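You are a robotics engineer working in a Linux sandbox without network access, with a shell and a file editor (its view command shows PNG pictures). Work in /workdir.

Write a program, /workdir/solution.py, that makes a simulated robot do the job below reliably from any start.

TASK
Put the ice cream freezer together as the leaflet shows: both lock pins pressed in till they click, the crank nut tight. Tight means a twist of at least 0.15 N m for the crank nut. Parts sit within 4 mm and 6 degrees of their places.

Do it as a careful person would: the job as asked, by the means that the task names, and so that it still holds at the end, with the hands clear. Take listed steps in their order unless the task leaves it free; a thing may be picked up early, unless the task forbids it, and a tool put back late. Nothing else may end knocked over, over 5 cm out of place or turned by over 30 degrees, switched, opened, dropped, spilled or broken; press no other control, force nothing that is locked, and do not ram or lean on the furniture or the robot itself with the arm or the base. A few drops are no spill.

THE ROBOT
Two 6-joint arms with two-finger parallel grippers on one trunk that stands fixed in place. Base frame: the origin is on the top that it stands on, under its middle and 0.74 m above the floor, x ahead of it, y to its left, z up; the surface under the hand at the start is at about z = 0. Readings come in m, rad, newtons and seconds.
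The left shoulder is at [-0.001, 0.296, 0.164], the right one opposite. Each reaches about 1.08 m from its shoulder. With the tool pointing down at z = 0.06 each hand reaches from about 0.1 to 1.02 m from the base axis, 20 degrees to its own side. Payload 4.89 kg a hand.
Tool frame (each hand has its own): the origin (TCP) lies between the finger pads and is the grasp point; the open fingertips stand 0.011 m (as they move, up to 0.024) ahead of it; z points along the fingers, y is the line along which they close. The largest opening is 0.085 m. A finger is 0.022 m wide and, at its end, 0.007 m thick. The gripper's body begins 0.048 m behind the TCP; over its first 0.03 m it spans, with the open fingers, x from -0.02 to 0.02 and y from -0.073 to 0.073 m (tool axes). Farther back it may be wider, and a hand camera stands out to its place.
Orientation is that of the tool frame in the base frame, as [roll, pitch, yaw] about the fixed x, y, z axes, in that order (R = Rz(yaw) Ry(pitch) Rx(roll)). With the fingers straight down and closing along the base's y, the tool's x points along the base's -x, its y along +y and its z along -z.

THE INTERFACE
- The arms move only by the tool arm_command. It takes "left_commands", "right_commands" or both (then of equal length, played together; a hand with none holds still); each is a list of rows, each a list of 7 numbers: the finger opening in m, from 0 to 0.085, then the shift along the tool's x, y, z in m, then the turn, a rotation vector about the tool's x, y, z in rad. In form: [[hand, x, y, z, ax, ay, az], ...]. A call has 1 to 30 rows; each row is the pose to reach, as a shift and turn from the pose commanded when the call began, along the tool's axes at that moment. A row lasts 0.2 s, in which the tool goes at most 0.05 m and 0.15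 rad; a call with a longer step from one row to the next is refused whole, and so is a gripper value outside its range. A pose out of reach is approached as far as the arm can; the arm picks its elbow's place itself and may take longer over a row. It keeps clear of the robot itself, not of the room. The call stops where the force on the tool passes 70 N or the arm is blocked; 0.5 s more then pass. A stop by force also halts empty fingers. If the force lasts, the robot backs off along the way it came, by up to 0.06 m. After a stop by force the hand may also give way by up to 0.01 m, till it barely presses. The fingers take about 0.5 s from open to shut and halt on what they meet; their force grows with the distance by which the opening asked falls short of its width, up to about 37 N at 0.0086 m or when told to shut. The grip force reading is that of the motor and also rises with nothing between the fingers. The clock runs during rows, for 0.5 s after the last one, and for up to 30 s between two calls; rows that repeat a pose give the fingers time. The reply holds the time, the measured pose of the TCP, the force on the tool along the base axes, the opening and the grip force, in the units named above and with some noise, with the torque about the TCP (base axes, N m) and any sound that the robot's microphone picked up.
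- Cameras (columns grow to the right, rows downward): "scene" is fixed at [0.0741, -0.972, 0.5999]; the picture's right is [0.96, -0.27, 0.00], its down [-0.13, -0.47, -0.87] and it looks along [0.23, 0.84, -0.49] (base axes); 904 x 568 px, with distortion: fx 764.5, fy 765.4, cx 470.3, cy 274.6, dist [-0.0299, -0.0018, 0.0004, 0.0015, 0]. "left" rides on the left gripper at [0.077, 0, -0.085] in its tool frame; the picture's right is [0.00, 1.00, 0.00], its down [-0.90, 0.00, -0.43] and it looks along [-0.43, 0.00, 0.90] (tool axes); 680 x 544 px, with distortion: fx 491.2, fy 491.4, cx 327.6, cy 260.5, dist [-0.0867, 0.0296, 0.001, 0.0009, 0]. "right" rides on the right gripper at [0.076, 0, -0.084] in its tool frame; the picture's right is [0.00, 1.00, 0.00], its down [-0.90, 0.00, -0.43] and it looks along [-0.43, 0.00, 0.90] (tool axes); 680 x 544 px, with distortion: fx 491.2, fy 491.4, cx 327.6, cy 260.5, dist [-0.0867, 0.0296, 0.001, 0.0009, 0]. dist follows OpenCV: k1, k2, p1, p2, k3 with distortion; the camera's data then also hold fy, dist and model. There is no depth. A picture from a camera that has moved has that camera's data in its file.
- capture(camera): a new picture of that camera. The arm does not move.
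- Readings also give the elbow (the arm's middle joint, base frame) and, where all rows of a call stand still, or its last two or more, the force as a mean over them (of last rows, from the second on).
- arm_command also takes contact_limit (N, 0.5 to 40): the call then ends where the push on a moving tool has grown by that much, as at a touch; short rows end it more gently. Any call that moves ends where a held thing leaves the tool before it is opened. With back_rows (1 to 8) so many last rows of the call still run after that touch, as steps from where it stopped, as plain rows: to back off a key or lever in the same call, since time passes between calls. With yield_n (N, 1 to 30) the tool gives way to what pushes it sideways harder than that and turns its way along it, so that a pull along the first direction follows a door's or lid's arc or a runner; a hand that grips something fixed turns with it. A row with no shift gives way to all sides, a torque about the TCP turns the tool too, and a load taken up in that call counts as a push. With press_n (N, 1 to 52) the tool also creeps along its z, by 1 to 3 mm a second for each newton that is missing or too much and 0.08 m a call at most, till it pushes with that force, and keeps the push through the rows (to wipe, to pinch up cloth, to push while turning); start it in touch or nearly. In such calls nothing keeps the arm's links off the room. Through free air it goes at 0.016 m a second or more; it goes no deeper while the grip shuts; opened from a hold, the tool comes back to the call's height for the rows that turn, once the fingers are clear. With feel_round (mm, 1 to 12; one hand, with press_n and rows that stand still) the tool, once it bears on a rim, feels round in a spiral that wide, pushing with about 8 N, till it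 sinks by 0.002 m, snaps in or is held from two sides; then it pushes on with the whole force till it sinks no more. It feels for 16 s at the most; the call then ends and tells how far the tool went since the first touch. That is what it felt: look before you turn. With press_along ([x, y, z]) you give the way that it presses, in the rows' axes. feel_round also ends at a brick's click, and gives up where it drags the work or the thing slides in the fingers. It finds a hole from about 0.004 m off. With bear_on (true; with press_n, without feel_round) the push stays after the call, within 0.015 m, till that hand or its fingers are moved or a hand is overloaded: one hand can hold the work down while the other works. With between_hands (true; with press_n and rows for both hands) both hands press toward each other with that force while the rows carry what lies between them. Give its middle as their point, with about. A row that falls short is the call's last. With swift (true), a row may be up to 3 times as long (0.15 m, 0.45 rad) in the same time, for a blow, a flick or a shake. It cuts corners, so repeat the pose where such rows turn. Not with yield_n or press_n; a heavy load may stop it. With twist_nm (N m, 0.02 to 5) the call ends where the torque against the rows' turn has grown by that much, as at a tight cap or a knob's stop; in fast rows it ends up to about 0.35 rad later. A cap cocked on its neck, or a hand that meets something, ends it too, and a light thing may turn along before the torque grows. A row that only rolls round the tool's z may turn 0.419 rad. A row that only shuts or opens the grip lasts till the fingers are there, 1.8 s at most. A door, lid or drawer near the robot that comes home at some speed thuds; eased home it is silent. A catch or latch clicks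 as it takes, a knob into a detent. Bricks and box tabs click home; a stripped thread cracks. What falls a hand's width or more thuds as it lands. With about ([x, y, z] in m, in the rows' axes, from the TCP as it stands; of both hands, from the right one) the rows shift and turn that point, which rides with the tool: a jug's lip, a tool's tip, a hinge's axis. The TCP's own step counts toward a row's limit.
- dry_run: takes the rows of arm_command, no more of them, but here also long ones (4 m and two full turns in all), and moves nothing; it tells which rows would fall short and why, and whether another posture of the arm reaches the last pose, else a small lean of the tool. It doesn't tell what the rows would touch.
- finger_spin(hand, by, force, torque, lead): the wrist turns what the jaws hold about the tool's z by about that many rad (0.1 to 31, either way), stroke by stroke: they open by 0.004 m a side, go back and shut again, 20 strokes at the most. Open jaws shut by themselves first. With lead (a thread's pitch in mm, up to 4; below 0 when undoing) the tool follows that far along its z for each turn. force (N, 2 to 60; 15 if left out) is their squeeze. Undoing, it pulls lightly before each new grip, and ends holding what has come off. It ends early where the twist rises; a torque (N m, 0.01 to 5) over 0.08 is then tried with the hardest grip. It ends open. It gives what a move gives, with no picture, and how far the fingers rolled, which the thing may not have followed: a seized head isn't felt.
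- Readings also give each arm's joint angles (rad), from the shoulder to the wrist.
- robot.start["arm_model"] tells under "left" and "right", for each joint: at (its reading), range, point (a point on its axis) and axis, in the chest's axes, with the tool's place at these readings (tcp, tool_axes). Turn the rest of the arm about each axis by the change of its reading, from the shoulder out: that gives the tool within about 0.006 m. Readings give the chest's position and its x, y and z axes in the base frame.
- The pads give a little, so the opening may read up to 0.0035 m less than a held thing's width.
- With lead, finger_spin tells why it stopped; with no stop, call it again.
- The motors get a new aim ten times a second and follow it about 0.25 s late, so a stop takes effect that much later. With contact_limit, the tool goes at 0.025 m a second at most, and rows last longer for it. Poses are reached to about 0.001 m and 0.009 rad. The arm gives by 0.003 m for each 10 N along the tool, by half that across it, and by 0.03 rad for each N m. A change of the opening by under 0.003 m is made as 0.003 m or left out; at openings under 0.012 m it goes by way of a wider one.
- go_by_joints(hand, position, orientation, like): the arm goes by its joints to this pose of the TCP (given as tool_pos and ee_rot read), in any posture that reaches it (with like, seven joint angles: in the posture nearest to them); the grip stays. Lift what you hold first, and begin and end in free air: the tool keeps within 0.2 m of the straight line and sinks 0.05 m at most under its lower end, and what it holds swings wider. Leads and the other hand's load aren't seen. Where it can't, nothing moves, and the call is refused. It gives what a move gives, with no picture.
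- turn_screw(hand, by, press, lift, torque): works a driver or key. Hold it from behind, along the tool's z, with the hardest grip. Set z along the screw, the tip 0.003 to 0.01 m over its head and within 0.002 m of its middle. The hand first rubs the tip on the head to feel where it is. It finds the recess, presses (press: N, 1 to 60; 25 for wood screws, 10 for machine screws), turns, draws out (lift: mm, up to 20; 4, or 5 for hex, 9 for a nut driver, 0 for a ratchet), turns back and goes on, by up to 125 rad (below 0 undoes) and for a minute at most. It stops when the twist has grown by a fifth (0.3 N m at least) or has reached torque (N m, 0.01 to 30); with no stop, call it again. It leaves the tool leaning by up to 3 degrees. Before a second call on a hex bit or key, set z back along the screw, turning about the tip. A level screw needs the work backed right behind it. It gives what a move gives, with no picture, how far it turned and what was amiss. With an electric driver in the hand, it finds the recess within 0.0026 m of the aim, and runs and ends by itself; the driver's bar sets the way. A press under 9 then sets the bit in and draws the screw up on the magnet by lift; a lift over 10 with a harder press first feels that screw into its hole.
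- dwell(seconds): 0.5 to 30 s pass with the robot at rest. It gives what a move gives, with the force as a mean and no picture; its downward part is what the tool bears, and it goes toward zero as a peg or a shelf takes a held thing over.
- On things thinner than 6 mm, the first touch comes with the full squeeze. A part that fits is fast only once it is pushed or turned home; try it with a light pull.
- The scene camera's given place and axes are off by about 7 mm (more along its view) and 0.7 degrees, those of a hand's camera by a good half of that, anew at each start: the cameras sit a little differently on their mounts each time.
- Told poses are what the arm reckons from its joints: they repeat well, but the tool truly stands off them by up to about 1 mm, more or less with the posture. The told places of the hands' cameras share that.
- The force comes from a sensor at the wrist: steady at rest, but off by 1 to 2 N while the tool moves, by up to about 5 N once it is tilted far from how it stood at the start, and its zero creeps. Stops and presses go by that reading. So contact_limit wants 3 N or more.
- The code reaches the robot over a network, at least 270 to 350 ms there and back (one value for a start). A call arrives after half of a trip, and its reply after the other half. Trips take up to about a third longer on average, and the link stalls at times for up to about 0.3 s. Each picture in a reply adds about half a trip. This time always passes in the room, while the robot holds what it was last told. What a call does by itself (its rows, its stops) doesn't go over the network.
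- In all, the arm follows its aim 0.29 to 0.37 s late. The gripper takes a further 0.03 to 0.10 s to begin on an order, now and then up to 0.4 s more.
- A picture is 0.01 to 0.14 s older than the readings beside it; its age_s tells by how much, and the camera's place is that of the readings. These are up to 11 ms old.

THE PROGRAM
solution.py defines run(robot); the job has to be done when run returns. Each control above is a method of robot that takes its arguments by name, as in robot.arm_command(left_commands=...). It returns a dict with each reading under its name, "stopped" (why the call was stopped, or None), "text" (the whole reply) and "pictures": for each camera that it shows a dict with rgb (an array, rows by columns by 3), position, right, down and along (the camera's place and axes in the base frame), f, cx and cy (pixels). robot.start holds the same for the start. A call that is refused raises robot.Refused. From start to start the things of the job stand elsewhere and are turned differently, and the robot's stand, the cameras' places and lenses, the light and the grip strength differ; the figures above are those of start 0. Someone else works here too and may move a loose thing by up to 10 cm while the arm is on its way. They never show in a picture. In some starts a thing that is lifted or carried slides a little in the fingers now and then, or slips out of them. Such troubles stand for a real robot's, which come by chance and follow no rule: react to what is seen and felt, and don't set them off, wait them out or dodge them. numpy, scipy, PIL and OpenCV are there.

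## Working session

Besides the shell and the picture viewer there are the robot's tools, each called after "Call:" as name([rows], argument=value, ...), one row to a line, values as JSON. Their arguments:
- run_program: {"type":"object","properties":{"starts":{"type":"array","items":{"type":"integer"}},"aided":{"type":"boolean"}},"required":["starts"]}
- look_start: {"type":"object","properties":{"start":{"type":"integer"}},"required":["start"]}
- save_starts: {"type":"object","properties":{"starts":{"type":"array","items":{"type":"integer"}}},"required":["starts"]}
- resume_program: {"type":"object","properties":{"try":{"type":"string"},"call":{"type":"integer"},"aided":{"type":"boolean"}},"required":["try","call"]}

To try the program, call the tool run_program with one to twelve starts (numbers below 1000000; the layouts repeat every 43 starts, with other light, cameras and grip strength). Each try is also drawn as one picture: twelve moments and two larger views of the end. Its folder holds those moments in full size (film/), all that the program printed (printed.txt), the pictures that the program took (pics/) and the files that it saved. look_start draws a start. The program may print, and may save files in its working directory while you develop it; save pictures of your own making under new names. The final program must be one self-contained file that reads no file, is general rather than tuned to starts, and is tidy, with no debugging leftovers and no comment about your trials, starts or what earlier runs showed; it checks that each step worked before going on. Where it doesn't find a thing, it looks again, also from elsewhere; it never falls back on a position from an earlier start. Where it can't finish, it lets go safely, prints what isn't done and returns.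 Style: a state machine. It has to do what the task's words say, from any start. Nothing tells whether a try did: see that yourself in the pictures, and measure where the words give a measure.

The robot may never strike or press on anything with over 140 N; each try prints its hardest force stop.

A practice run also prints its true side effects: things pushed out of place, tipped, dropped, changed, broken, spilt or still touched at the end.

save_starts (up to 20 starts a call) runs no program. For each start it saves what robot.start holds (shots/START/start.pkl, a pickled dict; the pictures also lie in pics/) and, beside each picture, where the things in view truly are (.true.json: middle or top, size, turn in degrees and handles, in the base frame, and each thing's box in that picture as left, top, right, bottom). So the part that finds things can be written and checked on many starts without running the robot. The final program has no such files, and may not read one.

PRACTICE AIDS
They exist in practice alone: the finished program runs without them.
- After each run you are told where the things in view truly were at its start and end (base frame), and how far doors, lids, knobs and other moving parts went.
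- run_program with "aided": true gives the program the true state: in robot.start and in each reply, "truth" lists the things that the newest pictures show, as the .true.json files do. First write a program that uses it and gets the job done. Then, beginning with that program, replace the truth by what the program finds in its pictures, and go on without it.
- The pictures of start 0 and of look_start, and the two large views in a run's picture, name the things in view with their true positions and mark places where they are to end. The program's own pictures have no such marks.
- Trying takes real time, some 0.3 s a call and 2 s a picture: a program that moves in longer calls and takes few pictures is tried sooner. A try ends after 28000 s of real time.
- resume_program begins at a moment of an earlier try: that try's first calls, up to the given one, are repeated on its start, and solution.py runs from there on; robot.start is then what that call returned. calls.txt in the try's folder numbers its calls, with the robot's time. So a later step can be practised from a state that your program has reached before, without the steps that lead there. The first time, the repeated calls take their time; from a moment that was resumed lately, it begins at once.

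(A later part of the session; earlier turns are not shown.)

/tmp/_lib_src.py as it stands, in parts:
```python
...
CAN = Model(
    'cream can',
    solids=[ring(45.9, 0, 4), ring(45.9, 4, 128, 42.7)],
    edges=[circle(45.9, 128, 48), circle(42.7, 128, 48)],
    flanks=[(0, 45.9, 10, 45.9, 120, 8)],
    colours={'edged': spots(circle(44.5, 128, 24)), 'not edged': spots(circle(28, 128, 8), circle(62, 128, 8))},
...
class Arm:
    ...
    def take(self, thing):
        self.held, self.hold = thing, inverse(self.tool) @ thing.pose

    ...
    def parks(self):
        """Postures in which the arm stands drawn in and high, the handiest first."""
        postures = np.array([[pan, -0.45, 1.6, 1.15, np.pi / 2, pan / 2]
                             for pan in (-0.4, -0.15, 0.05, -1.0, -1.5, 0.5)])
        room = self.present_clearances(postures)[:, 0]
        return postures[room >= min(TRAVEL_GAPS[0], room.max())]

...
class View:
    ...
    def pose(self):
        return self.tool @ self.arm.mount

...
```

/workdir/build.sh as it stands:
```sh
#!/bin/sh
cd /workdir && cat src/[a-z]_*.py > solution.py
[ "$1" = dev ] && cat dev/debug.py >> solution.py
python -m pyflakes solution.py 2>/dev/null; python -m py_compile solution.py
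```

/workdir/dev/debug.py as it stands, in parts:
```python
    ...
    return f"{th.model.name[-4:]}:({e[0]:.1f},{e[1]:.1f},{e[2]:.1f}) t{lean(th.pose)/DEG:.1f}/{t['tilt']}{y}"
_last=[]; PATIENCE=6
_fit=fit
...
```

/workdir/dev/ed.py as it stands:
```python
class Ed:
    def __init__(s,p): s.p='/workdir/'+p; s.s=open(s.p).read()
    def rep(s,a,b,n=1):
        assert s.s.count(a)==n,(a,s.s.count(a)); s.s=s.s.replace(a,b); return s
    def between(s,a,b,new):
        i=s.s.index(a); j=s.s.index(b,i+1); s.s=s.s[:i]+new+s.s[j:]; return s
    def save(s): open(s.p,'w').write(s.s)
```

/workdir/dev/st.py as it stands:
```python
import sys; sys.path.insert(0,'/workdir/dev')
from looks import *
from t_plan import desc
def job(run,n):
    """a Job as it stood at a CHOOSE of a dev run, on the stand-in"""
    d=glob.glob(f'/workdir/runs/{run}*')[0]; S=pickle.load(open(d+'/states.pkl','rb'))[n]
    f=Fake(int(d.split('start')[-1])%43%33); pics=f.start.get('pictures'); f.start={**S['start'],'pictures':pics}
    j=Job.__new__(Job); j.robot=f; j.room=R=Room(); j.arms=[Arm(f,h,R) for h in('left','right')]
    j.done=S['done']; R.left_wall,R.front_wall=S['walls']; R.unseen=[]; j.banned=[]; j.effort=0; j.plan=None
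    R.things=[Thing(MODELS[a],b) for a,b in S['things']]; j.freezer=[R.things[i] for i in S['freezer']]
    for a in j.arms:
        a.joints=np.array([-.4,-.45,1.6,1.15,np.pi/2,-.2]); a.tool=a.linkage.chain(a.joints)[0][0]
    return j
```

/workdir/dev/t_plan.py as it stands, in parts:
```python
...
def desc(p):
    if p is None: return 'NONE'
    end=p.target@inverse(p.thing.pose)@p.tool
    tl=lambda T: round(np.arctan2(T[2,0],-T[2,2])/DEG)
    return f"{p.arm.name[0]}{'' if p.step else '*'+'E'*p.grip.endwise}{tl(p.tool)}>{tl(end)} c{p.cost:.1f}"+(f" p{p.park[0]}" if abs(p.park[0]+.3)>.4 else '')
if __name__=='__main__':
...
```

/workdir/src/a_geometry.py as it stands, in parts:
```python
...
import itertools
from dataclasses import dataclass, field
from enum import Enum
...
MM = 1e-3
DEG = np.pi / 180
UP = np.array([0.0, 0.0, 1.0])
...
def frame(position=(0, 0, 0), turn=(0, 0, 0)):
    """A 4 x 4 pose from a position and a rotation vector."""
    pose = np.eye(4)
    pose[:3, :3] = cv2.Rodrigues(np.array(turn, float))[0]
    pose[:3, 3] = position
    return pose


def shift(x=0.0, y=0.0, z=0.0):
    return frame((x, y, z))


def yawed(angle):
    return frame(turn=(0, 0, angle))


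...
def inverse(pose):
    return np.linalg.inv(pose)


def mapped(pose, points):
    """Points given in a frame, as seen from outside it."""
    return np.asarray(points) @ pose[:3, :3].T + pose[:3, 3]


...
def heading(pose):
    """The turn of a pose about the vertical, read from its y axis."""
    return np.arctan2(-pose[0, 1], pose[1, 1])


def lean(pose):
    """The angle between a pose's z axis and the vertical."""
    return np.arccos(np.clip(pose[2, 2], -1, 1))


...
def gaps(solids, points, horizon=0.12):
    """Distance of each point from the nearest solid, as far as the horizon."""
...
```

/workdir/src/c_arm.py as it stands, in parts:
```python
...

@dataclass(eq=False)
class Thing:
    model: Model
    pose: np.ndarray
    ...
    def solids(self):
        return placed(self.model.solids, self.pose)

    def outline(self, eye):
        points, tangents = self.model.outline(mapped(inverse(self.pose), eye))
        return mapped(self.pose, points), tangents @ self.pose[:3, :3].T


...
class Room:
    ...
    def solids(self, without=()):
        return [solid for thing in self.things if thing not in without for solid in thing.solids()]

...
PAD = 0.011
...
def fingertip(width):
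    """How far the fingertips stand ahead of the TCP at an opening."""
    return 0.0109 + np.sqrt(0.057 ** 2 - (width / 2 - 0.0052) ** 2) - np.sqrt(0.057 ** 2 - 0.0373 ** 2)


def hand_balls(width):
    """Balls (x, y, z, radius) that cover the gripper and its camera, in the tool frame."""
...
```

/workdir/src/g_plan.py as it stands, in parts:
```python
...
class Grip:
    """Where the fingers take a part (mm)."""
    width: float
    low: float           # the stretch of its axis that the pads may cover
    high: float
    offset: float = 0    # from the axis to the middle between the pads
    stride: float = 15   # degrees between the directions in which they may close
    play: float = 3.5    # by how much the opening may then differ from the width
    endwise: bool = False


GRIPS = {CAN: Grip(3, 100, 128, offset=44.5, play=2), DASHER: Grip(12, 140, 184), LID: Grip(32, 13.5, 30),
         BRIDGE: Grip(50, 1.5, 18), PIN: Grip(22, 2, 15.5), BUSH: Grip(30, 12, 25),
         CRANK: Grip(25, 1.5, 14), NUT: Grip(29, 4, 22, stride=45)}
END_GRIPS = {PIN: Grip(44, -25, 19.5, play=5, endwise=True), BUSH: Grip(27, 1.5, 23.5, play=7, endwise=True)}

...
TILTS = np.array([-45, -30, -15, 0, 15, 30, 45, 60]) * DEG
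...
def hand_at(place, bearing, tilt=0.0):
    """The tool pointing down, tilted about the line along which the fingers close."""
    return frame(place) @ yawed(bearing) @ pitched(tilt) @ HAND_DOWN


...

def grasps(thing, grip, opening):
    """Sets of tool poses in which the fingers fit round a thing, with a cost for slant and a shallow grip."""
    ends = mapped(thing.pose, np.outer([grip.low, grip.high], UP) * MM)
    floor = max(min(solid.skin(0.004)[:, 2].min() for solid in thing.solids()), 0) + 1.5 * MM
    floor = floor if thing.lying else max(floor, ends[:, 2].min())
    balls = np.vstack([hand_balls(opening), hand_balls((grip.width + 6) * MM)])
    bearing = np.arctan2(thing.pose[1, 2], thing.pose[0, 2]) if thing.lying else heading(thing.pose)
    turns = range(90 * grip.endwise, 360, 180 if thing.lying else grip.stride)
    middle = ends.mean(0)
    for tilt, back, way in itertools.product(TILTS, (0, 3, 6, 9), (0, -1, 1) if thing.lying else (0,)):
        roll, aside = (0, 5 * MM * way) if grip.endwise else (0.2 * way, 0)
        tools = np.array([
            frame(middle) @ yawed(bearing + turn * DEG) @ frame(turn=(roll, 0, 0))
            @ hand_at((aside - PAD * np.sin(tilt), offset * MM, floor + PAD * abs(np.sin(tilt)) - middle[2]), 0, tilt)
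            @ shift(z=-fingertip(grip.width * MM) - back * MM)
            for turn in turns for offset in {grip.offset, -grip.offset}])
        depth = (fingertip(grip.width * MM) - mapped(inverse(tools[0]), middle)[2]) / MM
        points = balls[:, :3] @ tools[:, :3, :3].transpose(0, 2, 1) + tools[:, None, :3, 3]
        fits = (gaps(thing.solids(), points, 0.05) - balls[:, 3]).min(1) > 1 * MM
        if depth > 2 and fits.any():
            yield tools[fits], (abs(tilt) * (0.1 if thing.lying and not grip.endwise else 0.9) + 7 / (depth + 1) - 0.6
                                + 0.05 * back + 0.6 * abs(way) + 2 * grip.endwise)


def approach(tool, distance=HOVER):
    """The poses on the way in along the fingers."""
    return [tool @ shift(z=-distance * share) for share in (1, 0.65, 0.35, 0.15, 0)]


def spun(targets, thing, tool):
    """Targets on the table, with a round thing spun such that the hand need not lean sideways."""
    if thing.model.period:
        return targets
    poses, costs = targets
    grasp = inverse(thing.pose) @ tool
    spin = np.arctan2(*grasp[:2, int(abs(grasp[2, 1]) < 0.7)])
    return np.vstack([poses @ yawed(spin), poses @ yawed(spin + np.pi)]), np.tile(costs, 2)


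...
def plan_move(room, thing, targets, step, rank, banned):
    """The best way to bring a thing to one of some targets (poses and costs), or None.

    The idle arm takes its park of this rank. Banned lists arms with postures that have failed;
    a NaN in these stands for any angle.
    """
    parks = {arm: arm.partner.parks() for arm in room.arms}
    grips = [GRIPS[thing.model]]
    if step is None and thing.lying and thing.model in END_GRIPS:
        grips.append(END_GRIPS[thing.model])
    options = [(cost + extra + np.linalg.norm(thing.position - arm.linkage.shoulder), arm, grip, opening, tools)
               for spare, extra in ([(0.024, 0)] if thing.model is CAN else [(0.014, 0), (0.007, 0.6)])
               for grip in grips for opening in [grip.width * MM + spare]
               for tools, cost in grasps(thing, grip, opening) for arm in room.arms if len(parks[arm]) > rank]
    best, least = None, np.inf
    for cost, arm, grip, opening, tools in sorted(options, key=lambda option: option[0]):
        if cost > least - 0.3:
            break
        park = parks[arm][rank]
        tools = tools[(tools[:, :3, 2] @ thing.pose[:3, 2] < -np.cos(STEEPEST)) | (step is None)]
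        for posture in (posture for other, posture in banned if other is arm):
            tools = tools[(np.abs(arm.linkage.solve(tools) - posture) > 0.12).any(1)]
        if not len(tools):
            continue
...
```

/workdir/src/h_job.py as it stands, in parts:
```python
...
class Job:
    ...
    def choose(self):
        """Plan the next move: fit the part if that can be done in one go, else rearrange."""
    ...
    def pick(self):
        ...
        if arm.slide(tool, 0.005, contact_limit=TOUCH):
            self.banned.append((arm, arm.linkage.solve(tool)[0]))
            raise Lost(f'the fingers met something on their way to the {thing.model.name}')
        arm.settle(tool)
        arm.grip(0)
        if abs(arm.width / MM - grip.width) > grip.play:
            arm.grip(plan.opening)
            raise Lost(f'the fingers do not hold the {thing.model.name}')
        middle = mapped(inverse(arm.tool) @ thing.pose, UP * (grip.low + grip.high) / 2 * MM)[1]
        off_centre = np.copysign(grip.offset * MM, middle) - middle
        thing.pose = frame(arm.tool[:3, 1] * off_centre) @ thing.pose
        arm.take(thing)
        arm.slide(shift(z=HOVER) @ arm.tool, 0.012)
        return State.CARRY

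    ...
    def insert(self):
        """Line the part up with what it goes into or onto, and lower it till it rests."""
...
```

View /workdir/dev/v.png

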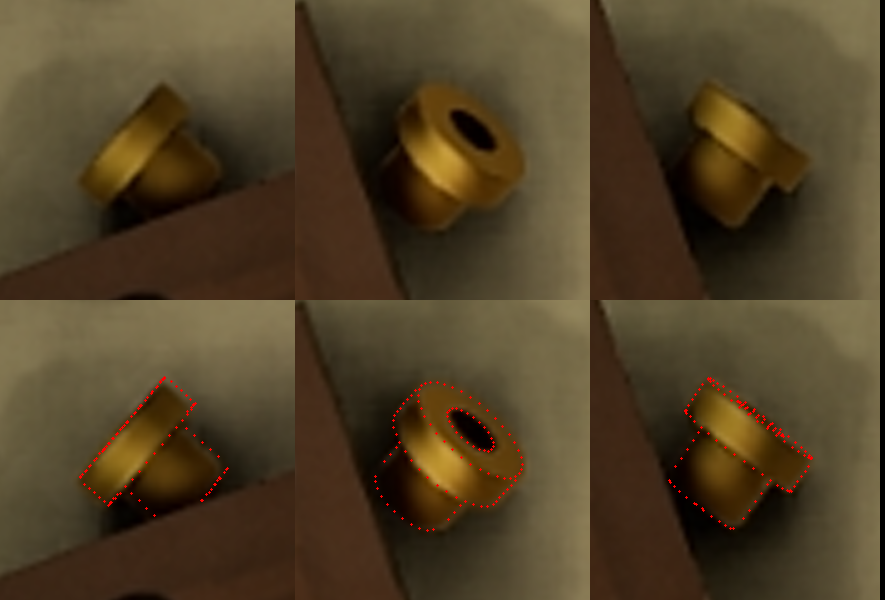

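```bash
cd /workdir && export OMP_NUM_THREADS=1 OPENBLAS_NUM_THREADS=1 && python - <<'EOF'
import sys; sys.path.insert(0,'dev')
from ed import Ed
e=Ed('src/g_plan.py')
e.rep("    endwise: bool = False\n","")
e.between("END_GRIPS =","\n\n@dataclass","")
e.between("def grasps(","def approach(",'''def grasps(thing):
    """Proper ways to take a thing: each a cost, a grip, an opening and some tool poses.

    Slant, a shallow grip and little room between the fingers and the thing cost more.
    """
    grip = GRIPS[thing.model]
    ends = mapped(thing.pose, np.outer([grip.low, grip.high], UP) * MM)
    floor = max(thing.skin()[:, 2].min(), 0) + 1.5 * MM
    floor = floor if thing.lying else max(floor, ends[:, 2].min())
    bearing = np.arctan2(thing.pose[1, 2], thing.pose[0, 2]) if thing.lying else heading(thing.pose)
    middle = ends.mean(0)
    for tilt, back, roll in itertools.product(TILTS, (0, 3, 6, 9), (0, -0.2, 0.2) if thing.lying else (0,)):
        tools = np.array([
            frame(middle) @ yawed(bearing + turn * DEG) @ frame(turn=(roll, 0, 0))
            @ hand_at((-PAD * np.sin(tilt), offset * MM, floor + PAD * abs(np.sin(tilt)) - middle[2]), 0, tilt)
            @ shift(z=-fingertip(grip.width * MM) - back * MM)
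            for turn in range(0, 360, 180 if thing.lying else grip.stride) for offset in {grip.offset, -grip.offset}])
        depth = (fingertip(grip.width * MM) - mapped(inverse(tools[0]), middle)[2]) / MM
        for spare, extra in [(24, 0)] if thing.model is CAN else [(14, 0), (7, 0.6)]:
            opening = (grip.width + spare) * MM
            balls = np.vstack([hand_balls(opening), hand_balls((grip.width + 6) * MM)])
            points = balls[:, :3] @ tools[:, :3, :3].transpose(0, 2, 1) + tools[:, None, :3, 3]
            fits = (gaps(thing.solids(), points, 0.05) - balls[:, 3]).min(1) > 1 * MM
            if depth > 2 and fits.any():
                cost = abs(tilt) * (0.1 if thing.lying else 0.9) + 7 / (depth + 1) - 0.6 + 0.05 * back + 3 * abs(roll)
                yield cost + extra, grip, opening, tools[fits]


def rough_grasps(thing):
    """Ways to take a lying thing from any side, good enough to get it out of a corner."""
    grip, skin = GRIPS[thing.model], thing.skin()
    middle = mapped(thing.pose, UP * (grip.low + grip.high) / 2 * MM)
    middle[2] = max(skin[:, 2].min(), 0) + 2 * MM + fingertip(0)
    for turn, aside in itertools.product(np.arange(0, 360, 15) * DEG, (0, -4, 4)):
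        tool = hand_at(middle, np.arctan2(thing.pose[1, 2], thing.pose[0, 2]) + turn) @ shift(aside * MM)
        points = mapped(inverse(tool), skin)
        across = points[np.abs(points[:, 0]) < 0.016, 1]
        width, tool = np.ptp(across) / MM, tool @ shift(y=(across.min() + across.max()) / 2)
        yield (3 + abs(np.sin(2 * turn)) + 0.1 * abs(aside), replace(grip, width=width, play=width - 5),
               (width + 10) * MM, tool[None])


''')
e.rep("spin = np.arctan2(*grasp[:2, int(abs(grasp[2, 1]) < 0.7)])","spin = -np.arctan2(grasp[1, 2], grasp[0, 2])")
e.between("    grips = [GRIPS[thing.model]]","    best, least = None, np.inf\n    for cost, arm, grip",'''    ways = [*grasps(thing), *(rough_grasps(thing) if thing.lying and step is None else [])]
    options = [(cost + np.linalg.norm(thing.position - arm.linkage.shoulder), arm, *way)
               for cost, *way in ways for arm in room.arms if len(parks[arm]) > rank]
''')
e.save()
Ed('src/a_geometry.py').rep("import dataclass, field","import dataclass, field, replace").save()
Ed('src/c_arm.py').rep('''    def outline(self, eye):
        points, tangents = self.model''','''    def skin(self):
        return np.vstack([solid.skin(0.004) for solid in self.solids()])

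    def outline(self, eye):
        points, tangents = self.model''').save()
e=Ed('src/h_job.py')
e.between("        middle = mapped(inverse(arm.tool) @ thing.pose","        arm.take(thing)","""        thing.pose = frame(arm.tool[:3, 1] * (inverse(tool) @ arm.tool)[1, 3]) @ thing.pose
""")
e.save()
Ed('dev/t_plan.py').rep("'E'*p.grip.endwise","'E'*(p.grip is not GRIPS[p.thing.model])").save()
EOF
cat > dev/x24.py <<'EOF'
import sys; sys.path.insert(0,'/workdir/dev')
from st import *
j=job(sys.argv[1],int(sys.argv[2])); j.room.left_wall-=70; j.room.front_wall-=70
for k in range(3):
    t0=time.time(); j.choose(); p=j.plan; print(desc(p),p.grip,p.opening,p.thing.position,'->',p.target[:3,3],round(lean(p.target)/DEG),(inverse(p.thing.pose)@p.tool)[:3,1],time.time()-t0)
    if p.step: break
    p.thing.pose=p.target
EOF
python dev/x24.py 035_start20 321 & python dev/x24.py 035_start4 365 > /tmp/b.txt; wait; cat /tmp/b.txt
```

```text
r*E0>0 c7.4 Grip(width=np.float64(32.39378015869326), low=12, high=25, offset=0, stride=15, play=np.float64(27.39378015869326)) 0.04239378015869326 [ 0.36 -0.32  0.01] -> [ 0.49 -0.25  0.01] 69 [-0.18 -0.87 -0.47] 38.66993165016174
r45>-24 c2.9 Grip(width=30, low=12, high=25, offset=0, stride=15, play=3.5) 0.044 [ 0.49 -0.25  0.01] -> [0.27 0.03 0.19] 0 [-0.  1. -0.] 4.966702938079834
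l*60>-30 c7.1 Grip(width=30, low=12, high=25, offset=0, stride=15, play=3.5) 0.044 [ 0.57 -0.21  0.02] -> [ 0.55 -0.28  0.01] 90 [-0.71 -0.71 -0.  ] 4.810474872589111
r60>-30 c3.0 Grip(width=30, low=12, high=25, offset=0, stride=15, play=3.5) 0.044 [ 0.55 -0.28  0.01] -> [0.22 0.   0.19] 0 [-0.71 -0.71 -0.  ] 2.5336434841156006
```

```bash
cd /workdir && export OMP_NUM_THREADS=1 OPENBLAS_NUM_THREADS=1 && sed -i 's/PATIENCE=6/PATIENCE=7/' dev/debug.py && ./build.sh dev; nohup sh -c 'python dev/sim.py 4 17 31 100 0 1 2 3 5 6 7 8 9 10 11 12 13 14 15 16 18 19 20 21 22 23 24 25 26 27 28 29 30 32 115 116 117 118 119 120 121 122 123 124 125 126 127 128 129 130 > /tmp/sim1.txt 2>&1' >/dev/null 2>&1 &
sleep 75; cat /tmp/sim1.txt | cut -c1-600
```

```text
4 ok 52s pin r*0>0 3.4 | ush l*60>-30 6.8 | 3
```

Call:
run_program(starts=[17,20,23], aided=true)

```text
start 17: the program ran to its end; ended at 1209 s after 678 calls; force stops 0; side effects: none; picture: runs/036_start17/film.png
truly, at the start (base frame, m): freezer tub middle [0.222, 0.094, 0.094], turned -65.0 degrees; cream can middle [0.44, 0.208, 0.064], turned -65.0 degrees; dasher middle [0.459, 0.426, 0.104], turned 20.0 degrees; freezer bridge middle [0.447, -0.205, 0.009], turned -87.0 degrees; bearing bush middle [0.522, -0.139, 0.012], turned -129.0 degrees; freezer crank middle [0.232, -0.232, 0.026], turned 121.0 degrees; lock pin middle [0.439, -0.053, 0.011], turned -165.0 degrees; lock pin middle [0.264, -0.409, 0.011], turned 120.0 degrees; crank nut middle [0.287, -0.146, 0.012], turned 39.0 degrees; leaflet middle [0.65, 0.168, 0.133], turned -97.0 degrees
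truly, at the end (base frame, m): freezer tub middle [0.222, 0.094, 0.094], turned -65.0 degrees; cream can middle [0.221, 0.094, 0.08], turned -91.0 degrees; can lid middle [0.222, 0.095, 0.15], turned -23.0 degrees; freezer bridge middle [0.222, 0.094, 0.185], turned 115.0 degrees; bearing bush middle [0.222, 0.095, 0.192], turned 45.0 degrees; freezer crank middle [0.206, 0.062, 0.231], turned -118.0 degrees; lock pin middle [0.264, 0.003, 0.186], turned -24.0 degrees; lock pin middle [0.18, 0.185, 0.186], turned -65.0 degrees; crank nut middle [0.223, 0.094, 0.231], turned 30.0 degrees
933 cpu1] 
   #541 r {'press_n': 11, 'twist_nm': 0.16} z253.0 F[-0.3, -1.8, 9.8] Tz0.05 w0.0295  
[start_nut #540-546 t943 cpu0] 
   #549 sight_crank rank:(-0.5,-0.1,1.0) t1.5/4 y-0.2  nut:(0.2,0.1,2.1) t0.1/0 z228.1 0.75/96
[brace #546-561 t969 cpu1] 
   #571 l {'press_n': 11, 'twist_nm': 0.16} z247.8 F[0.0, -2.4, 9.7] Tz0.02 w0.0295  
   #575 l {'press_n': 11, 'twist_nm': 0.16} z247.5 F[0.0, 0.2, 10.0] Tz0.03 w0.0295  
   #579 l {'press_n': 11, 'twist_nm': 0.16} z247.1 F[1.7, 0.0, 9.7] Tz0.04 w0.0295  
   #584 l {'press_n': 11, 'twist_nm': 0.16} z247.5 F[-0.7, 1.2, 12.4] Tz0.03 w0.0295  
   #588 l {'press_n': 11, 'twist_nm': 0.16} z248.2 F[0.4, 0.5, 10.5] Tz0.03 w0.0295  
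   #592 l {'press_n': 11, 'twist_nm': 0.16} z247.8 F[0.6, 0.5, 9.8] Tz0.03 w0.0295  
   #596 l {'press_n': 11, 'twist_nm': 0.16} z247.4 F[0.0, -0.6, 12.3] Tz0.02 w0.0295  
   #601 l {'press_n': 11, 'twist_nm': 0.16} z248.0 F[0.2, -0.4, 9.5] Tz0.03 w0.0295  
   #605 l {'press_n': 11, 'twist_nm': 0.16} z247.0 F[0.7, 0.3, 10.4] Tz0.03 w0.0295  
   #610 l {'press_n': 11, 'twist_nm': 0.16} z247.9 F[1.2, -0.1, 11.7] Tz0.03 w0.0295  
   #614 l {'press_n': 11, 'twist_nm': 0.16} z247.6 F[1.9, -1.2, 10.0] Tz0.04 w0.0295  
   #620 l {'press_n': 11, 'twist_nm': 0.16} z248.0 F[1.5, 0.6, 12.4] Tz0.02 w0.0295  
   #624 l {'press_n': 11, 'twist_nm': 0.16} z247.6 F[1.0, -1.0, 12.3] Tz0.04 w0.0295  
   #630 l {'press_n': 11, 'twist_nm': 0.16} z248.2 F[0.7, 0.3, 10.3] Tz0.02 w0.0295  
   #634 l {'press_n': 11, 'twist_nm': 0.16} z247.7 F[-2.0, 0.2, 0.6] Tz-0.11 w0.0295  row 9 (left hand): the torque grew by the amount asked; the commanded pose is now th
   #638 l {'press_n': 11} z247.5 F[-1.5, -2.0, 9.7] Tz0.13 w0.0295  
   #639 l {'press_n': 11} z247.5 F[0.5, -0.4, 9.9] Tz0.19 w0.0295  
   #640 l {'press_n': 11} z247.4 F[0.8, -0.3, 9.8] Tz0.22 w0.0295  
   #641 l {'press_n': 11} z247.4 F[0.2, 0.0, 12.4] Tz0.22 w0.0295  
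   #642 l {'press_n': 11} z247.4 F[0.8, -0.4, 12.1] Tz0.26 w0.0295  
   #643 l {'press_n': 11} z247.3 F[0.3, 0.0, 12.4] Tz0.28 w0.0295  
   #644 l {'press_n': 11} z247.3 F[0.4, 0.0, 12.7] Tz0.33 w0.0295  
crank nut: tightened with 0.33 N m
[tighten #561-646 t1159 cpu1] 
   #656 sight_crank rank:(-1.1,0.7,-0.7) t2.1/0 y0.5  nut:(0.2,1.4,0.4) t0.1/0 z219.4 0.71/101
   #676 sight_crank rank:(-1.7,0.8,-1.3) t1.3/0 y0.6  nut:(-0.9,1.3,0.3) t0.1/0 z219.3 0.74/101
crank nut: in place
[align #646-676 t1203 cpu2]  nut:(-0.9,1.3,0.3) t0.1/0
The freezer is put together.
[finish #676-678 t1209 cpu0]

start 20: the program ran to its end; ended at 1059 s after 648 calls; force stops 0; side effects: none; picture: runs/036_start20/film.png
truly, at the start (base frame, m): freezer tub middle [0.267, 0.03, 0.094], turned 67.0 degrees; cream can middle [0.488, 0.234, 0.064], turned -56.0 degrees; dasher middle [0.493, 0.06, 0.104], turned -99.0 degrees; can lid middle [0.221, 0.281, 0.015], turned 7.0 degrees; freezer bridge middle [0.543, -0.373, 0.009], turned 111.0 degrees; bearing bush middle [0.354, -0.326, 0.013], turned 113.0 degrees; freezer crank middle [0.226, -0.252, 0.026], turned 74.0 degrees; lock pin middle [0.438, -0.032, 0.011], turned -105.0 degrees; lock pin middle [0.284, -0.352, 0.011], turned 14.0 degrees; crank nut middle [0.229, -0.363, 0.012], turned 169.0 degrees; leaflet middle [0.683, 0.032, 0.133], turned -89.0 degrees; pin holder middle [0.379, -0.27, 0.015], turned -70.0 degrees
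truly, at the end (base frame, m): freezer tub middle [0.267, 0.03, 0.094], turned 67.0 degrees; cream can middle [0.269, 0.03, 0.08], turned -110.0 degrees; can lid middle [0.268, 0.03, 0.15], turned -108.0 degrees; freezer bridge middle [0.268, 0.031, 0.185], turned -113.0 degrees; bearing bush middle [0.268, 0.031, 0.192], turned -178.0 degrees; freezer crank middle [0.304, 0.039, 0.231], turned 13.0 degrees; lock pin middle [0.307, 0.121, 0.186], turned -133.0 degrees; lock pin middle [0.228, -0.062, 0.186], turned -179.0 degrees; crank nut middle [0.269, 0.031, 0.231], turned 164.0 degrees
.7 0.58/874 0.79/57
   #520 r {'contact_limit': 6} z254.4 F[-0.1, -0.2, 0.5] Tz0.02 w0.0297  row 5 (right hand): touch; the comma
[insert #502-520 t807 cpu2] 
   #521 r {'press_n': 11, 'twist_nm': 0.16} z253.5 F[-1.0, -0.7, 9.1] Tz0.05 w0.0297  
[start_nut #520-526 t816 cpu0] 
   #529 sight_crank rank:(0.8,-0.9,0.9) t1.8/4 y0.0  nut:(-0.3,-0.8,2.8) t0.4/0 z228.8 0.76/97
[brace #526-541 t844 cpu1] 
   #555 r {'press_n': 11, 'twist_nm': 0.16} z247.6 F[0.4, 1.0, 9.3] Tz0.05 w0.0297  
   #561 r {'press_n': 11, 'twist_nm': 0.16} z248.4 F[-0.6, -1.9, 12.2] Tz0.04 w0.0297  
   #567 r {'press_n': 11, 'twist_nm': 0.16} z247.9 F[-0.7, -0.2, 11.8] Tz0.02 w0.0297  
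   #571 r {'press_n': 11, 'twist_nm': 0.16} z247.6 F[-1.3, -0.5, 12.2] Tz0.03 w0.0297  
   #576 r {'press_n': 11, 'twist_nm': 0.16} z248.0 F[-1.7, -2.1, 12.4] Tz0.03 w0.0297  
   #582 r {'press_n': 11, 'twist_nm': 0.16} z248.4 F[-0.6, 1.3, 11.7] Tz0.04 w0.0297  
   #586 r {'press_n': 11, 'twist_nm': 0.16} z247.7 F[-0.1, 1.4, 11.7] Tz0.04 w0.0297  
   #591 r {'press_n': 11, 'twist_nm': 0.16} z247.4 F[-0.7, -1.0, 11.7] Tz0.04 w0.0297  
   #596 r {'press_n': 11, 'twist_nm': 0.16} z247.8 F[0.8, -0.3, 12.8] Tz0.04 w0.0297  
   #600 r {'press_n': 11, 'twist_nm': 0.16} z248.1 F[0.0, -0.6, 11.5] Tz0.03 w0.0297  
   #605 r {'press_n': 11, 'twist_nm': 0.16} z248.1 F[-0.9, -0.6, 12.2] Tz0.04 w0.0297  
   #609 r {'press_n': 11, 'twist_nm': 0.16} z247.4 F[-1.3, -1.1, 11.5] Tz0.04 w0.0297  
   #614 r {'press_n': 11, 'twist_nm': 0.16} z247.9 F[-1.5, 1.0, 11.5] Tz0.03 w0.0297  
   #618 r {'press_n': 11, 'twist_nm': 0.16} z247.2 F[-0.8, -0.7, 11.7] Tz0.05 w0.0297  
   #622 r {'press_n': 11, 'twist_nm': 0.16} z247.3 F[0.6, -0.2, 0.7] Tz-0.01 w0.0297  row 8 (right hand): the torque grew by the amount asked; the commanded pose is now t
   #627 r {'press_n': 11} z247.9 F[-1.4, -2.6, 11.7] Tz0.17 w0.029  
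   #628 r {'press_n': 11} z247.9 F[-1.3, -2.0, 11.9] Tz0.21 w0.029  
   #629 r {'press_n': 11} z247.9 F[-0.3, 2.3, 11.4] Tz0.22 w0.029  
   #630 r {'press_n': 11} z247.8 F[0.2, 2.2, 9.0] Tz0.24 w0.029  
   #631 r {'press_n': 11} z247.8 F[-0.2, 2.0, 11.6] Tz0.28 w0.0297  
   #632 r {'press_n': 11} z248.1 F[-0.3, 1.9, 11.8] Tz0.31 w0.0297  
crank nut: tightened with 0.30 N m
[tighten #541-634 t1035 cpu1] 
   #646 sight_crank rank:(0.8,0.1,0.9) t0.5/0 y0.6  nut:(0.0,-0.2,2.5) t0.4/0 z221.5 0.80/102
crank nut: in place
[align #634-646 t1053 cpu1]  nut:(0.0,-0.2,2.5) t0.4/0
The freezer is put together.
[finish #646-648 t1059 cpu0]

start 23: the program ran to its end; ended at 445 s after 198 calls; force stops 0; side effects: none; picture: runs/036_start23/film.png
truly, at the start (base frame, m): freezer tub middle [0.396, 0.015, 0.094], turned -80.0 degrees; cream can middle [0.431, 0.267, 0.064], turned 40.0 degrees; dasher middle [0.585, 0.361, 0.104], turned -58.0 degrees; freezer bridge middle [0.482, -0.323, 0.009], turned -89.0 degrees; bearing bush middle [0.301, -0.194, 0.012], turned -93.0 degrees; freezer crank middle [0.372, -0.432, 0.026], turned 149.0 degrees; lock pin middle [0.418, -0.3, 0.011], turned 75.0 degrees; lock pin middle [0.607, -0.282, 0.011], turned 1.0 degrees; crank nut middle [0.251, -0.438, 0.012], turned 98.0 degrees; leaflet middle [0.668, 0.019, 0.133], turned -87.0 degrees; pin holder middle [0.375, -0.23, 0.015], turned -90.0 degrees
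truly, at the end (base frame, m): freezer tub middle [0.396, 0.015, 0.094], turned -80.0 degrees; cream can middle [0.452, 0.181, 0.046], turned -12.0 degrees; dasher middle [0.585, 0.361, 0.104], turned -58.0 degrees; freezer bridge middle [0.482, -0.323, 0.009], turned -89.0 degrees; bearing bush middle [0.301, -0.194, 0.012], turned -93.0 degrees; freezer crank middle [0.372, -0.432, 0.026], turned 149.0 degrees; lock pin middle [0.418, -0.3, 0.011], turned 75.0 degrees; lock pin middle [0.607, -0.282, 0.011], turned 1.0 degrees; crank nut middle [0.251, -0.438, 0.012], turned 98.0 degrees
[survey #0-26 t44 cpu16] 
[choose #26-26 t44 cpu0] cream can l 0>0 c0.5 at [0.43  0.269 0.   ]
   #29 confirm  can:(-1.2,0.3,-0.2) t0.0/0 0.91/96
   #33 confirm  can:(-0.9,-0.1,-0.6) t0.0/0 0.74/95
   #42 l {} z197.0 F[0.7, 0.7, -0.4] Tz-0.03 w0.0  row 9 (left hand): the held thing left the tool; the commanded pose is now the measu
[pick #26-42 t81 cpu0] 
PICK: the cream can slipped out of the fingers
[recover #42-46 t86 cpu0] 
not found: cream can
not found: cream can
[survey #46-98 t195 cpu37] 
[choose #98-98 t195 cpu0] cream can l 0>0 c0.5 at [0.43  0.266 0.072]
CHOOSE: the cream can is not found
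[recover #98-98 t195 cpu0] 
not found: cream can
not found: cream can
[survey #98-148 t322 cpu34] 
[choose #148-148 t322 cpu0] cream can l 0>0 c0.5 at [0.43  0.266 0.072]
CHOOSE: the cream can is not found
[recover #148-148 t322 cpu0] 
not found: cream can
not found: cream can
[survey #148-198 t445 cpu32] 
[choose #198-198 t445 cpu0] cream can l 0>0 c0.5 at [0.43  0.266 0.072]
CHOOSE: the cream can is not found
Not done: cream can, dasher, lid, bridge, lock pin, lock pin, bush, crank, crank nut
[give_up #198-198 t445 cpu0] 
[finish #198-198 t445 cpu0]
```

```bash
cd /workdir; cat /tmp/sim1.txt | cut -c1-400
```

```text
4 ok 52s pin r*0>0 3.4 | ush l*60>-30 6.8 | 3
17 ok 74s ush r*60>-30 7.7 | ush r*15>-6 3.3 | 3
31 ok 52s pin r*0>0 3.0 | ush r*60>-30 7.4 | ush r30>-60 4.5 | 3
100 ok 46s ush r*60>-30 6.0 | 3
0 ok 21s ush r*0>0 1.3 | pin l*-15>-15 3.5 | 3
1 ok 31s pin r*15>15 3.8 | pin r*0>0 5.6 | 3
2 ok 18s 3
3 ok 21s pin r*0>0 2.9 | ank r60>60 3.9 | 3
5 ok 19s pin r60>-30 5.2 | 3
6 ok 28s !!survey[-67.  19.] | ush r*30>30 2.2 | pin r*0>0 3.1 | nut r*-30>-30 2.6 | 3
7 ok 14s - | 3
8 ok 25s ush r*0>0 1.0 | pin r*45>45 4.2 | - | 3
9 ok 29s pin r*-15>-15 3.7 | pin r*30>30 5.6 | nut r*-30>-30 2.7 | 3
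10 ok 20s 3
11 ok 22s pin r*45>45 5.6 | - | 52
12 ok 19s 3
13 ok 28s pin l*0>0 3.6 | nut r*15>15 1.7 | -57
14 ok 17s 3
15 ok 32s pin r*0>0 3.3 | pin r*15>15 3.5 | 3
16 ok 25s pin r30>-60 3.8 | nut r*30>30 2.4 | 3
18 ok 25s - | pin r*0>0 3.4 | pin r*60>60 4.8 | nut r*15>15 1.9 | 3
19 ok 29s pin r*-30>-30 4.4 | ush r*-15>54 3.0 | 3
20 ok 32s pin r*15>15 3.2 | ush r*E0>0 6.7 | nut r*30>30 2.3 | 3
21 ok 23s pin r*60>60 5.1 | nut r*15>15 1.7 | 3
22 ok 16s 3
23 ok 25s pin r*E0>0 6.4 | 3
24 ok 22s ush r*0>0 0.9 | pin r*0>0 4.9 | 3
25 FAIL@0 27s <choose: no way is found to take the cream can> | <choose: no way is found to take the cream can> | <choose: no way is found to take the cream can> | <choose: no way is found to take the cream can> | <choose: no way is found to take the cream can>
26 ok 30s pin r*0>0 3.5 | pin r*-30>-30 4.0 | 3
27 ok 21s pin r*0>0 2.9 | 3
28 ok 20s ush r*0>0 1.0 | pin r*0>0 3.3 | 3
29 ok 29s pin r*0>0 3.6 | pin r*-15>-15 5.7 | 3
30 ok 33s pin r*0>0 3.0 | 3
32 ok 17s 3
115 FAIL@5 80s pin r*0>0 3.5 | ush r*0>0 1.8 | <choose: no way is found to take the lock pin> | <choose: no way is found to take the lock pin> | <choose: no way is found to take the lock pin> | <choose: no way is found to take the lock pin>
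116 ok 18s nut r*15>15 1.7 | 3
117 ok 23s pin l*-15>-15 4.4 | 3
118 ok 39s pin r*0>0 2.8 | pin r*0>0 5.1 | 3
119 ok 31s pin r*E0>0 5.5 | pin l*0>0 6.8 | 3
120 ok 25s !!survey[-3. 19.] | pin r*15>15 3.2 | 3
121 ok 46s pin r*15>15 3.7 | ush r*60>-30 7.5 | ush r30>-60 4.6 | 3
122 ok 21s pin r*0>0 3.5 | 3
123 ok 22s pin r-30>60 5.6 | ank r30>30 3.9 | 3
124 ok 23s pin r*15>15 3.3 | 3
125 ok 30s pin r*60>60 8.7 | nut r*-30>-30 2.6 | 3
126 ok 32s !!survey[-10.  19.] | pin r*0>0 3.0 | pin r*-15>-15 3.2 | 3
127 ok 27s pin l*E0>0 7.6 | -87
128 ok 20s pin r*0>0 3.3 | 3
129 ok 27s pin r*15>15 3.3 | pin r*-15>-15 3.7 | 3
130 ok 28s pin r*0>0 3.3 | 3
```

```bash
cd /workdir; grep -v "press_n': 11" runs/036_start17/printed.txt | cut -c1-170 | head -150
```

```text
[survey #0-26 t46 cpu17] 
[choose #26-26 t46 cpu0] cream can l 0>0 c0.6 at [ 0.438  0.209 -0.001]
   #29 confirm  can:(-1.7,-0.1,-0.4) t0.0/0 0.88/96
   #33 confirm  can:(-0.9,-0.1,-0.9) t0.0/0 0.80/96
[pick #26-42 t87 cpu0] 
   #43 sight_held  can:(-0.1,0.9,-0.8) t0.5/1 0.72/69 0.72/69 0.72/69 d[ 0.6 -0.9  0.2] r[ 0.2  0.1 -0.1]
[carry #42-43 t87 cpu0] cream can l 0>0 c0.6 at [0.438 0.206 0.073]
   #46 sight_freezer tub:(-1.4,0.8,-1.3) t0.0/0 y-0.4 0.84/120
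   #49 sight_held  can:(-0.0,-0.2,-0.8) t0.5/0 0.78/69 0.78/68 0.78/68 d[ 0.4 -0.6 -0.1] r[ 0.2  0.1 -0. ]
   #49 sight_freezer tub:(-1.2,0.7,-1.3) t0.0/0 y-0.5 0.75/212
   #57 l {'contact_limit': 6} z139.8 F[0.0, -0.2, -1.8] Tz0.01 w0.0041  row 7 (left hand): touch; the comman
   #61 check_seat  can:(-0.8,0.8,-1.0) t0.3/0 z15.0 0.91/91
cream can: in place
[insert #43-61 t116 cpu1] 
[choose #61-61 t116 cpu0] dasher l 0>0 c0.1 at [ 0.458  0.427 -0.001]
   #64 confirm sher:(-2.2,-0.2,-0.2) t0.0/0 y89.6 0.55/136
[pick #61-64 t122 cpu0] 
[choose #64-64 t122 cpu0] dasher l 0>0 c0.1 at [ 0.457  0.426 -0.   ]
   #65 confirm sher:(-2.1,-0.2,-0.0) t0.0/0 y89.4 0.55/136
   #69 confirm sher:(-2.0,-0.3,0.9) t0.0/0 y0.1 0.62/160
[pick #64-69 t128 cpu0] 
PICK: the dasher has moved
[recover #69-69 t128 cpu0] 
[survey #69-93 t172 cpu13] 
[choose #93-93 t172 cpu0] dasher l 0>0 c0.1 at [ 0.458  0.427 -0.001]
   #96 confirm sher:(-1.6,-0.0,-0.0) t0.0/0 y-0.5 0.62/132
   #100 confirm sher:(-1.7,-0.2,0.4) t0.0/0 y0.2 0.63/162
[pick #93-111 t210 cpu0] 
   #112 sight_held sher:(-1.8,-0.5,-0.1) t0.2/0 y-0.4 0.70/137 0.70/137 0.71/137 d[-0.2  0.1  0.3] r[-0.   0.1  0.7]
[carry #111-112 t210 cpu0] dasher l 0>0 c0.1 at [0.457 0.425 0.075]
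   #115 sight_freezer tub:(-1.9,1.4,-0.6) t0.0/0 y-0.1  can:(-1.7,1.7,-0.2) t0.3/0 0.75/213 0.80/106
   #118 sight_held sher:(-0.3,0.9,-0.1) t0.1/0 y0.0 0.69/137 0.70/137 0.66/133 d[-0.3 -0.1  0.2] r[0. 0. 0.]
   #118 sight_freezer tub:(-1.5,1.3,-0.7) t0.0/0 y-0.4  can:(-1.6,1.7,-0.1) t0.3/0 0.74/434 0.82/189
   #128 l {'contact_limit': 6} z184.9 F[-0.1, -0.1, 1.1] Tz0.03 w0.012  row 6 (left hand): touch; the comman
   #132 check_seat sher:(-0.4,0.4,-0.1) t0.1/0 y-0.4 z19.9 0.65/127
dasher: in place
[insert #112-132 t242 cpu1] 
[choose #132-132 t242 cpu1] lid l 45>45 c1.9 at [0.185 0.356 0.   ]
   #137 confirm lid:(-1.9,0.5,-1.2) t0.0/0 0.85/100
   #141 confirm lid:(-1.5,0.6,-0.5) t0.0/0 0.75/118
[pick #132-152 t273 cpu0] 
   #153 sight_held lid:(-1.0,-0.1,-1.7) t0.4/0 0.73/78 0.74/78 0.74/78 d[-0.   0.1  0.5] r[0.  0.4 0. ]
[carry #152-153 t273 cpu0] lid l 45>44 c1.9 at [0.184 0.355 0.074]
   #156 sight_freezer tub:(-1.4,1.3,-1.0) t0.0/0 y-0.4 sher:(-0.7,0.8,-0.4) t0.2/0 y-0.3  can:(-1.3,1.6,-0.3) t0.3/0 0.68/346 0.64/183 0.87/96
   #159 sight_held lid:(-0.5,0.5,-2.0) t0.4/1 0.77/78 0.78/78 0.78/78 d[ 0.  -0.   0.3] r[0.1 0.3 0. ]
   #159 sight_freezer tub:(-1.6,1.1,-1.4) t0.0/0 y-0.3 sher:(-1.0,0.8,-1.0) t0.2/0 y-0.2  can:(-1.4,1.6,-0.5) t0.3/0 0.71/439 0.63/232 0.86/96
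   #167 l {'contact_limit': 6} z172.2 F[1.8, 2.2, 1.9] Tz0.3 w0.0317  row 8 (left hand): touch; the comman
   #171 check_seat lid:(0.0,1.5,-1.6) t0.2/0 z133.4 0.76/93
lid: in place
[insert #153-171 t302 cpu1] 
[choose #171-171 t302 cpu1] bridge r 15>15 c2.5 at [ 0.447 -0.205 -0.001]
   #176 confirm idge:(-0.0,-0.4,-0.4) t0.0/0 y-0.1 0.88/144
   #180 confirm idge:(-0.2,-0.5,-0.2) t0.0/0 y-0.1 0.83/118
   #184 r {'contact_limit': 5} z28.6 F[0.1, -0.4, 0.6] Tz0.02 w0.0643  row 15 (right hand): touch; the comm
[pick #171-184 t324 cpu0] 
PICK: the fingers met something on their way to the bridge
[recover #184-186 t327 cpu0] 
[survey #186-210 t371 cpu9] 
[choose #210-210 t371 cpu0] bridge r 0>0 c0.9 at [ 0.464 -0.273 -0.001]
   #213 confirm idge:(-0.1,-0.3,-0.2) t0.0/0 y0.0 0.89/144
   #217 confirm idge:(-0.0,-0.2,-0.2) t0.0/0 y0.1 0.81/117
[pick #210-228 t408 cpu0] 
   #229 sight_held idge:(-0.5,-0.5,0.2) t0.3/0 y-0.1 0.79/78 0.79/78 0.79/78 d[-0.2  0.1 -0. ] r[ 0.1 -0.3  0.1]
[carry #228-229 t408 cpu0] bridge r 0>0 c0.9 at [ 0.463 -0.275  0.074]
   #236 sight_freezer tub:(-1.3,0.1,-1.1) t0.0/0 y-0.3 0.74/182
   #239 sight_held idge:(-0.2,0.1,-0.5) t0.1/0 y0.0 0.76/78 0.76/78 0.76/78 d[-0.1  0.  -0. ] r[-0.2 -0.1 -0.2]
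   #239 sight_freezer tub:(-1.1,0.1,-0.2) t0.0/0 y-0.5 0.61/312
   #247 r {'contact_limit': 6} z199.7 F[0.4, 0.4, -2.0] Tz0.1 w0.0499  row 6 (right hand): touch; the comma
   #251 check_seat idge:(0.3,0.2,0.1) t0.3/0 y-0.7 z176.1 0.74/94
bridge: in place
[insert #229-251 t445 cpu1] 
[choose #251-251 t445 cpu1] lock pin r 60>-30 c1.5 at [ 0.266 -0.411  0.011]
   #256 confirm  pin:(0.2,-0.5,0.3) t90.0/90 0.69/120
   #260 confirm  pin:(0.2,0.2,-0.1) t90.0/90 0.66/104
[pick #251-271 t481 cpu1] 
   #272 sight_held  pin:(0.3,-0.7,0.1) t90.1/90 0.62/110 0.62/110 0.62/110 d[-0.   0.1 -0.2] r[-0.1  0.1  0. ]
[carry #271-272 t481 cpu0] lock pin r 60>-30 c1.5 at [ 0.266 -0.411  0.086]
   #277 sight_freezer tub:(-0.8,0.4,-0.2) t0.0/0 y0.0 idge:(0.0,0.5,-0.1) t0.3/0 y-0.5 0.66/263 0.77/100
   #280 sight_held  pin:(-0.0,0.3,0.8) t0.3/0 0.61/110 0.61/110 0.61/110 d[ 0.  -0.1 -0.1] r[ 0.1  0.1 -0. ]
   #280 sight_freezer tub:(-0.7,0.4,-0.3) t0.0/0 y0.0 idge:(0.0,0.5,-0.3) t0.3/0 y-0.5 0.73/335 0.79/142
   #286 r {'contact_limit': 6} z225.5 F[0.2, 0.4, -2.8] Tz0.0 w0.0221  row 5 (right hand): touch; the comma
   #290 check_seat  pin:(-0.6,0.3,-0.1) t0.4/1 z202.4 0.64/96
[insert #272-290 t512 cpu1] 
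   #299 r {'contact_limit': 5} z241.4 F[-0.4, 0.2, 0.8] Tz0.02 w0.0  row 11 (right hand): touch; the comm
   #300 r {'press_n': 28} z231.7 F[-2.4, -4.9, 26.9] Tz0.03 w0.0 snap 
lock pin: in place
[press #290-303 t533 cpu0] 
[choose #303-303 t533 cpu1] lock pin r 30>-60 c2.7 at [ 0.441 -0.051  0.012]
   #306 confirm  pin:(1.2,1.1,0.4) t90.0/90 0.59/120
   #310 confirm  pin:(0.9,0.5,0.4) t90.0/90 0.60/114
[pick #303-321 t562 cpu1] 
   #322 sight_held  pin:(0.3,0.5,-0.1) t89.7/90 0.63/106 0.63/106 0.63/106 d[ 0.  -0.1  0.2] r[-0.  -0.3  0.1]
[carry #321-322 t562 cpu0] lock pin r 30>-60 c2.7 at [ 0.442 -0.052  0.086]
   #325 sight_freezer tub:(-0.6,0.1,0.2) t0.0/0 y-0.1 idge:(-0.1,0.3,0.0) t0.3/0 y-0.6 0.68/303 0.74/119
   #328 sight_held  pin:(0.2,-0.6,0.8) t1.0/0 0.59/106 0.60/106 0.60/106 d[ 0.2 -0.1 -0.3] r[ 0.2  0.6 -0.1]
   #328 sight_freezer tub:(-0.4,0.1,0.5) t0.0/0 y-0.2 idge:(0.2,0.4,0.5) t0.3/0 y-0.6 0.65/661 0.73/238
   #340 check_seat  pin:(0.1,0.4,0.4) t0.5/2 z200.9 0.57/108
[insert #322-340 t591 cpu1] 
   #351 r {'contact_limit': 5} z244.2 F[0.1, -0.2, 0.2] Tz0.02 w0.0  row 9 (right hand): touch; the comma
   #352 r {'press_n': 28} z232.1 F[-1.9, -6.0, 27.0] Tz0.03 w0.0 snap 
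lock pin: in place
[press #340-355 t617 cpu0] 
[choose #355-355 t617 cpu20] bush r* 60>-30 c7.1 at [ 0.521 -0.138  0.022]
   #358 confirm bush:(0.5,-0.0,-0.6) t180.0/180 0.68/108
   #362 confirm bush:(0.2,-0.2,-0.0) t180.0/180 0.62/111
[pick #355-371 t665 cpu1] 
   #372 sight_held bush:(-0.0,-0.9,1.2) t179.6/180 0.68/116 0.68/116 0.68/116 d[ 0.4 -0.   0.1] r[ 0.  -0.4  0. ]
[carry #371-372 t665 cpu0] bush r* 60>-30 c7.1 at [ 0.522 -0.139  0.1  ]
   #375 sight_held bush:(-0.9,-0.6,0.2) t90.3/90 0.68/116 0.67/121 0.67/121 d[ 0.2  0.  -0.3] r[-0.   0.2 -0. ]
   #379 r {'contact_limit': 5} z26.6 F[0.8, 1.1, -0.2] Tz-0.02 w0.0293  row 10 (right hand): touch; the comm
   #383 confirm bush:(-0.4,-0.3,0.7) t90.0/90 0.69/110
[set_down #372-383 t684 cpu1] 
[choose #383-383 t684 cpu8] bush r* -30>60 c2.8 at [ 0.488 -0.246  0.016]
   #388 confirm bush:(-0.5,0.2,-0.8) t90.0/90 0.79/124
   #392 confirm bush:(0.2,0.8,0.8) t90.0/90 0.80/99
[pick #383-403 t728 cpu1] 
   #404 sight_held bush:(-0.3,0.4,-0.3) t88.6/90 0.83/94 0.83/94 0.83/94 d[ 0.5 -0.   1.2] r[-0.2  1.4 -0.1]
[carry #403-404 t728 cpu0] bush r* -30>58 c2.8 at [ 0.488 -0.244  0.089]
   #407 sight_held bush:(0.4,0.2,0.5) t0.3/2 0.85/94 0.85/94 0.85/94 d[-0.1  0.1  0.2] r[-0.1  0.3 -0.1]
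   #411 r {'contact_limit': 5} z26.5 F[0.4, 0.2, -1.3] Tz0.04 w0.0295  row 10 (right hand): touch; the comm
   #415 confirm bush:(0.7,-0.1,-0.1) t0.0/0 0.83/94
[set_down #404-415 t746 cpu1] 
[choose #415-415 t746 cpu0] bush r 0>0 c0.9 at [ 0.491 -0.251  0.   ]
   #418 confirm bush:(0.4,0.3,0.2) t0.0/0 0.84/84
   #422 confirm bush:(0.7,0.0,-0.5) t0.0/0 0.76/94
[pick #415-430 t771 cpu1] 
   #431 sight_held bush:(0.3,-0.0,-0.4) t0.3/0 0.81/96 0.81/96 0.81/96 d[ 0.1 -0.  -0.2] r[-0.   0.3 -0. ]
[carry #430-431 t771 cpu0] bush r 0>0 c0.9 at [ 0.49  -0.251  0.075]
   #434 sight_freezer tub:(-0.4,0.5,0.2) t0.0/0 y-0.1 sher:(0.3,0.4,0.7) t0.2/0 y-0.1 idge:(0.4,0.4,0.1) t0.3/0 y-0.6 0.64/394 0.83/68 0.67/102
   #437 sight_held bush:(-0.3,-0.1,-0.3) t0.3/0 0.87/96 0.87/96 0.87/96 d[ 0.3  0.1 -0.1] r[-0.1  0.5  0. ]
   #437 sight_freezer tub:(-0.4,0.2,0.1) t0.0/0 y-0.1 sher:(0.5,0.3,0.4) t0.1/0 y-0.1 idge:(0.4,0.3,-0.2) t0.3/0 y-0.5 0.62/779 0.79/117 0.70/195
   #449 check_seat bush:(0.2,0.3,-0.2) t0.2/1 z189.3 0.74/87
[insert #431-449 t798 cpu1] 
   #458 r {'contact_limit': 5} z235.1 F[-0.7, 0.2, 0.9] Tz0.04 w0.0163  row 9 (right hand): touch; the comma
   #459 r {'press_n': 28} z227.4 F[-3.7, -6.7, 28.4] Tz0.03 w0.0168  
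bush: in place
[press #449-462 t818 cpu0] 
[choose #462-462 t818 cpu2] crank r 15>15 c1.9 at [ 0.251 -0.263 -0.001]
   #465 confirm rank:(-0.1,0.4,0.4) t0.0/0 y0.1 0.80/94
   #469 confirm rank:(-0.0,0.3,0.6) t0.0/0 y0.2 0.85/100
[pick #462-480 t848 cpu0] 
   #481 sight_held rank:(-0.6,0.3,-0.1) t0.4/0 y0.4 0.79/99 0.78/99 0.78/99 d[ 0.2 -0.1  0.5] r[-0.1  0.3 -0.2]
[carry #480-481 t848 cpu2] crank r 15>14 c1.9 at [ 0.251 -0.263  0.076]
   #484 sight_freezer tub:(-0.4,0.6,-0.8) t0.0/0 y0.0 sher:(-0.5,0.3,-0.5) t0.4/0 y0.1 0.65/335 0.90/48
   #487 sight_held rank:(-0.3,-0.1,0.2) t0.1/1 y0.2 0.70/99 0.70/99 0.70/99 d[-0.1  0.2  0. ] r[-0.1 -0.2 -0.2]
   #487 sight_freezer tub:(-0.3,0.2,0.2) t0.0/0 y-0.2 sher:(-0.4,0.2,0.4) t0.4/0 y-0.1 0.63/583 0.90/46
   #497 r {'contact_limit': 6} z233.7 F[-0.9, -0.4, 0.8] Tz0.07 w0.0259  row 6 (right hand): touch; the comma
   #501 check_seat rank:(0.9,-0.4,2.4) t0.1/4 y2.1 z205.4 0.77/93
crank: in place
[insert #481-501 t879 cpu1] 
```

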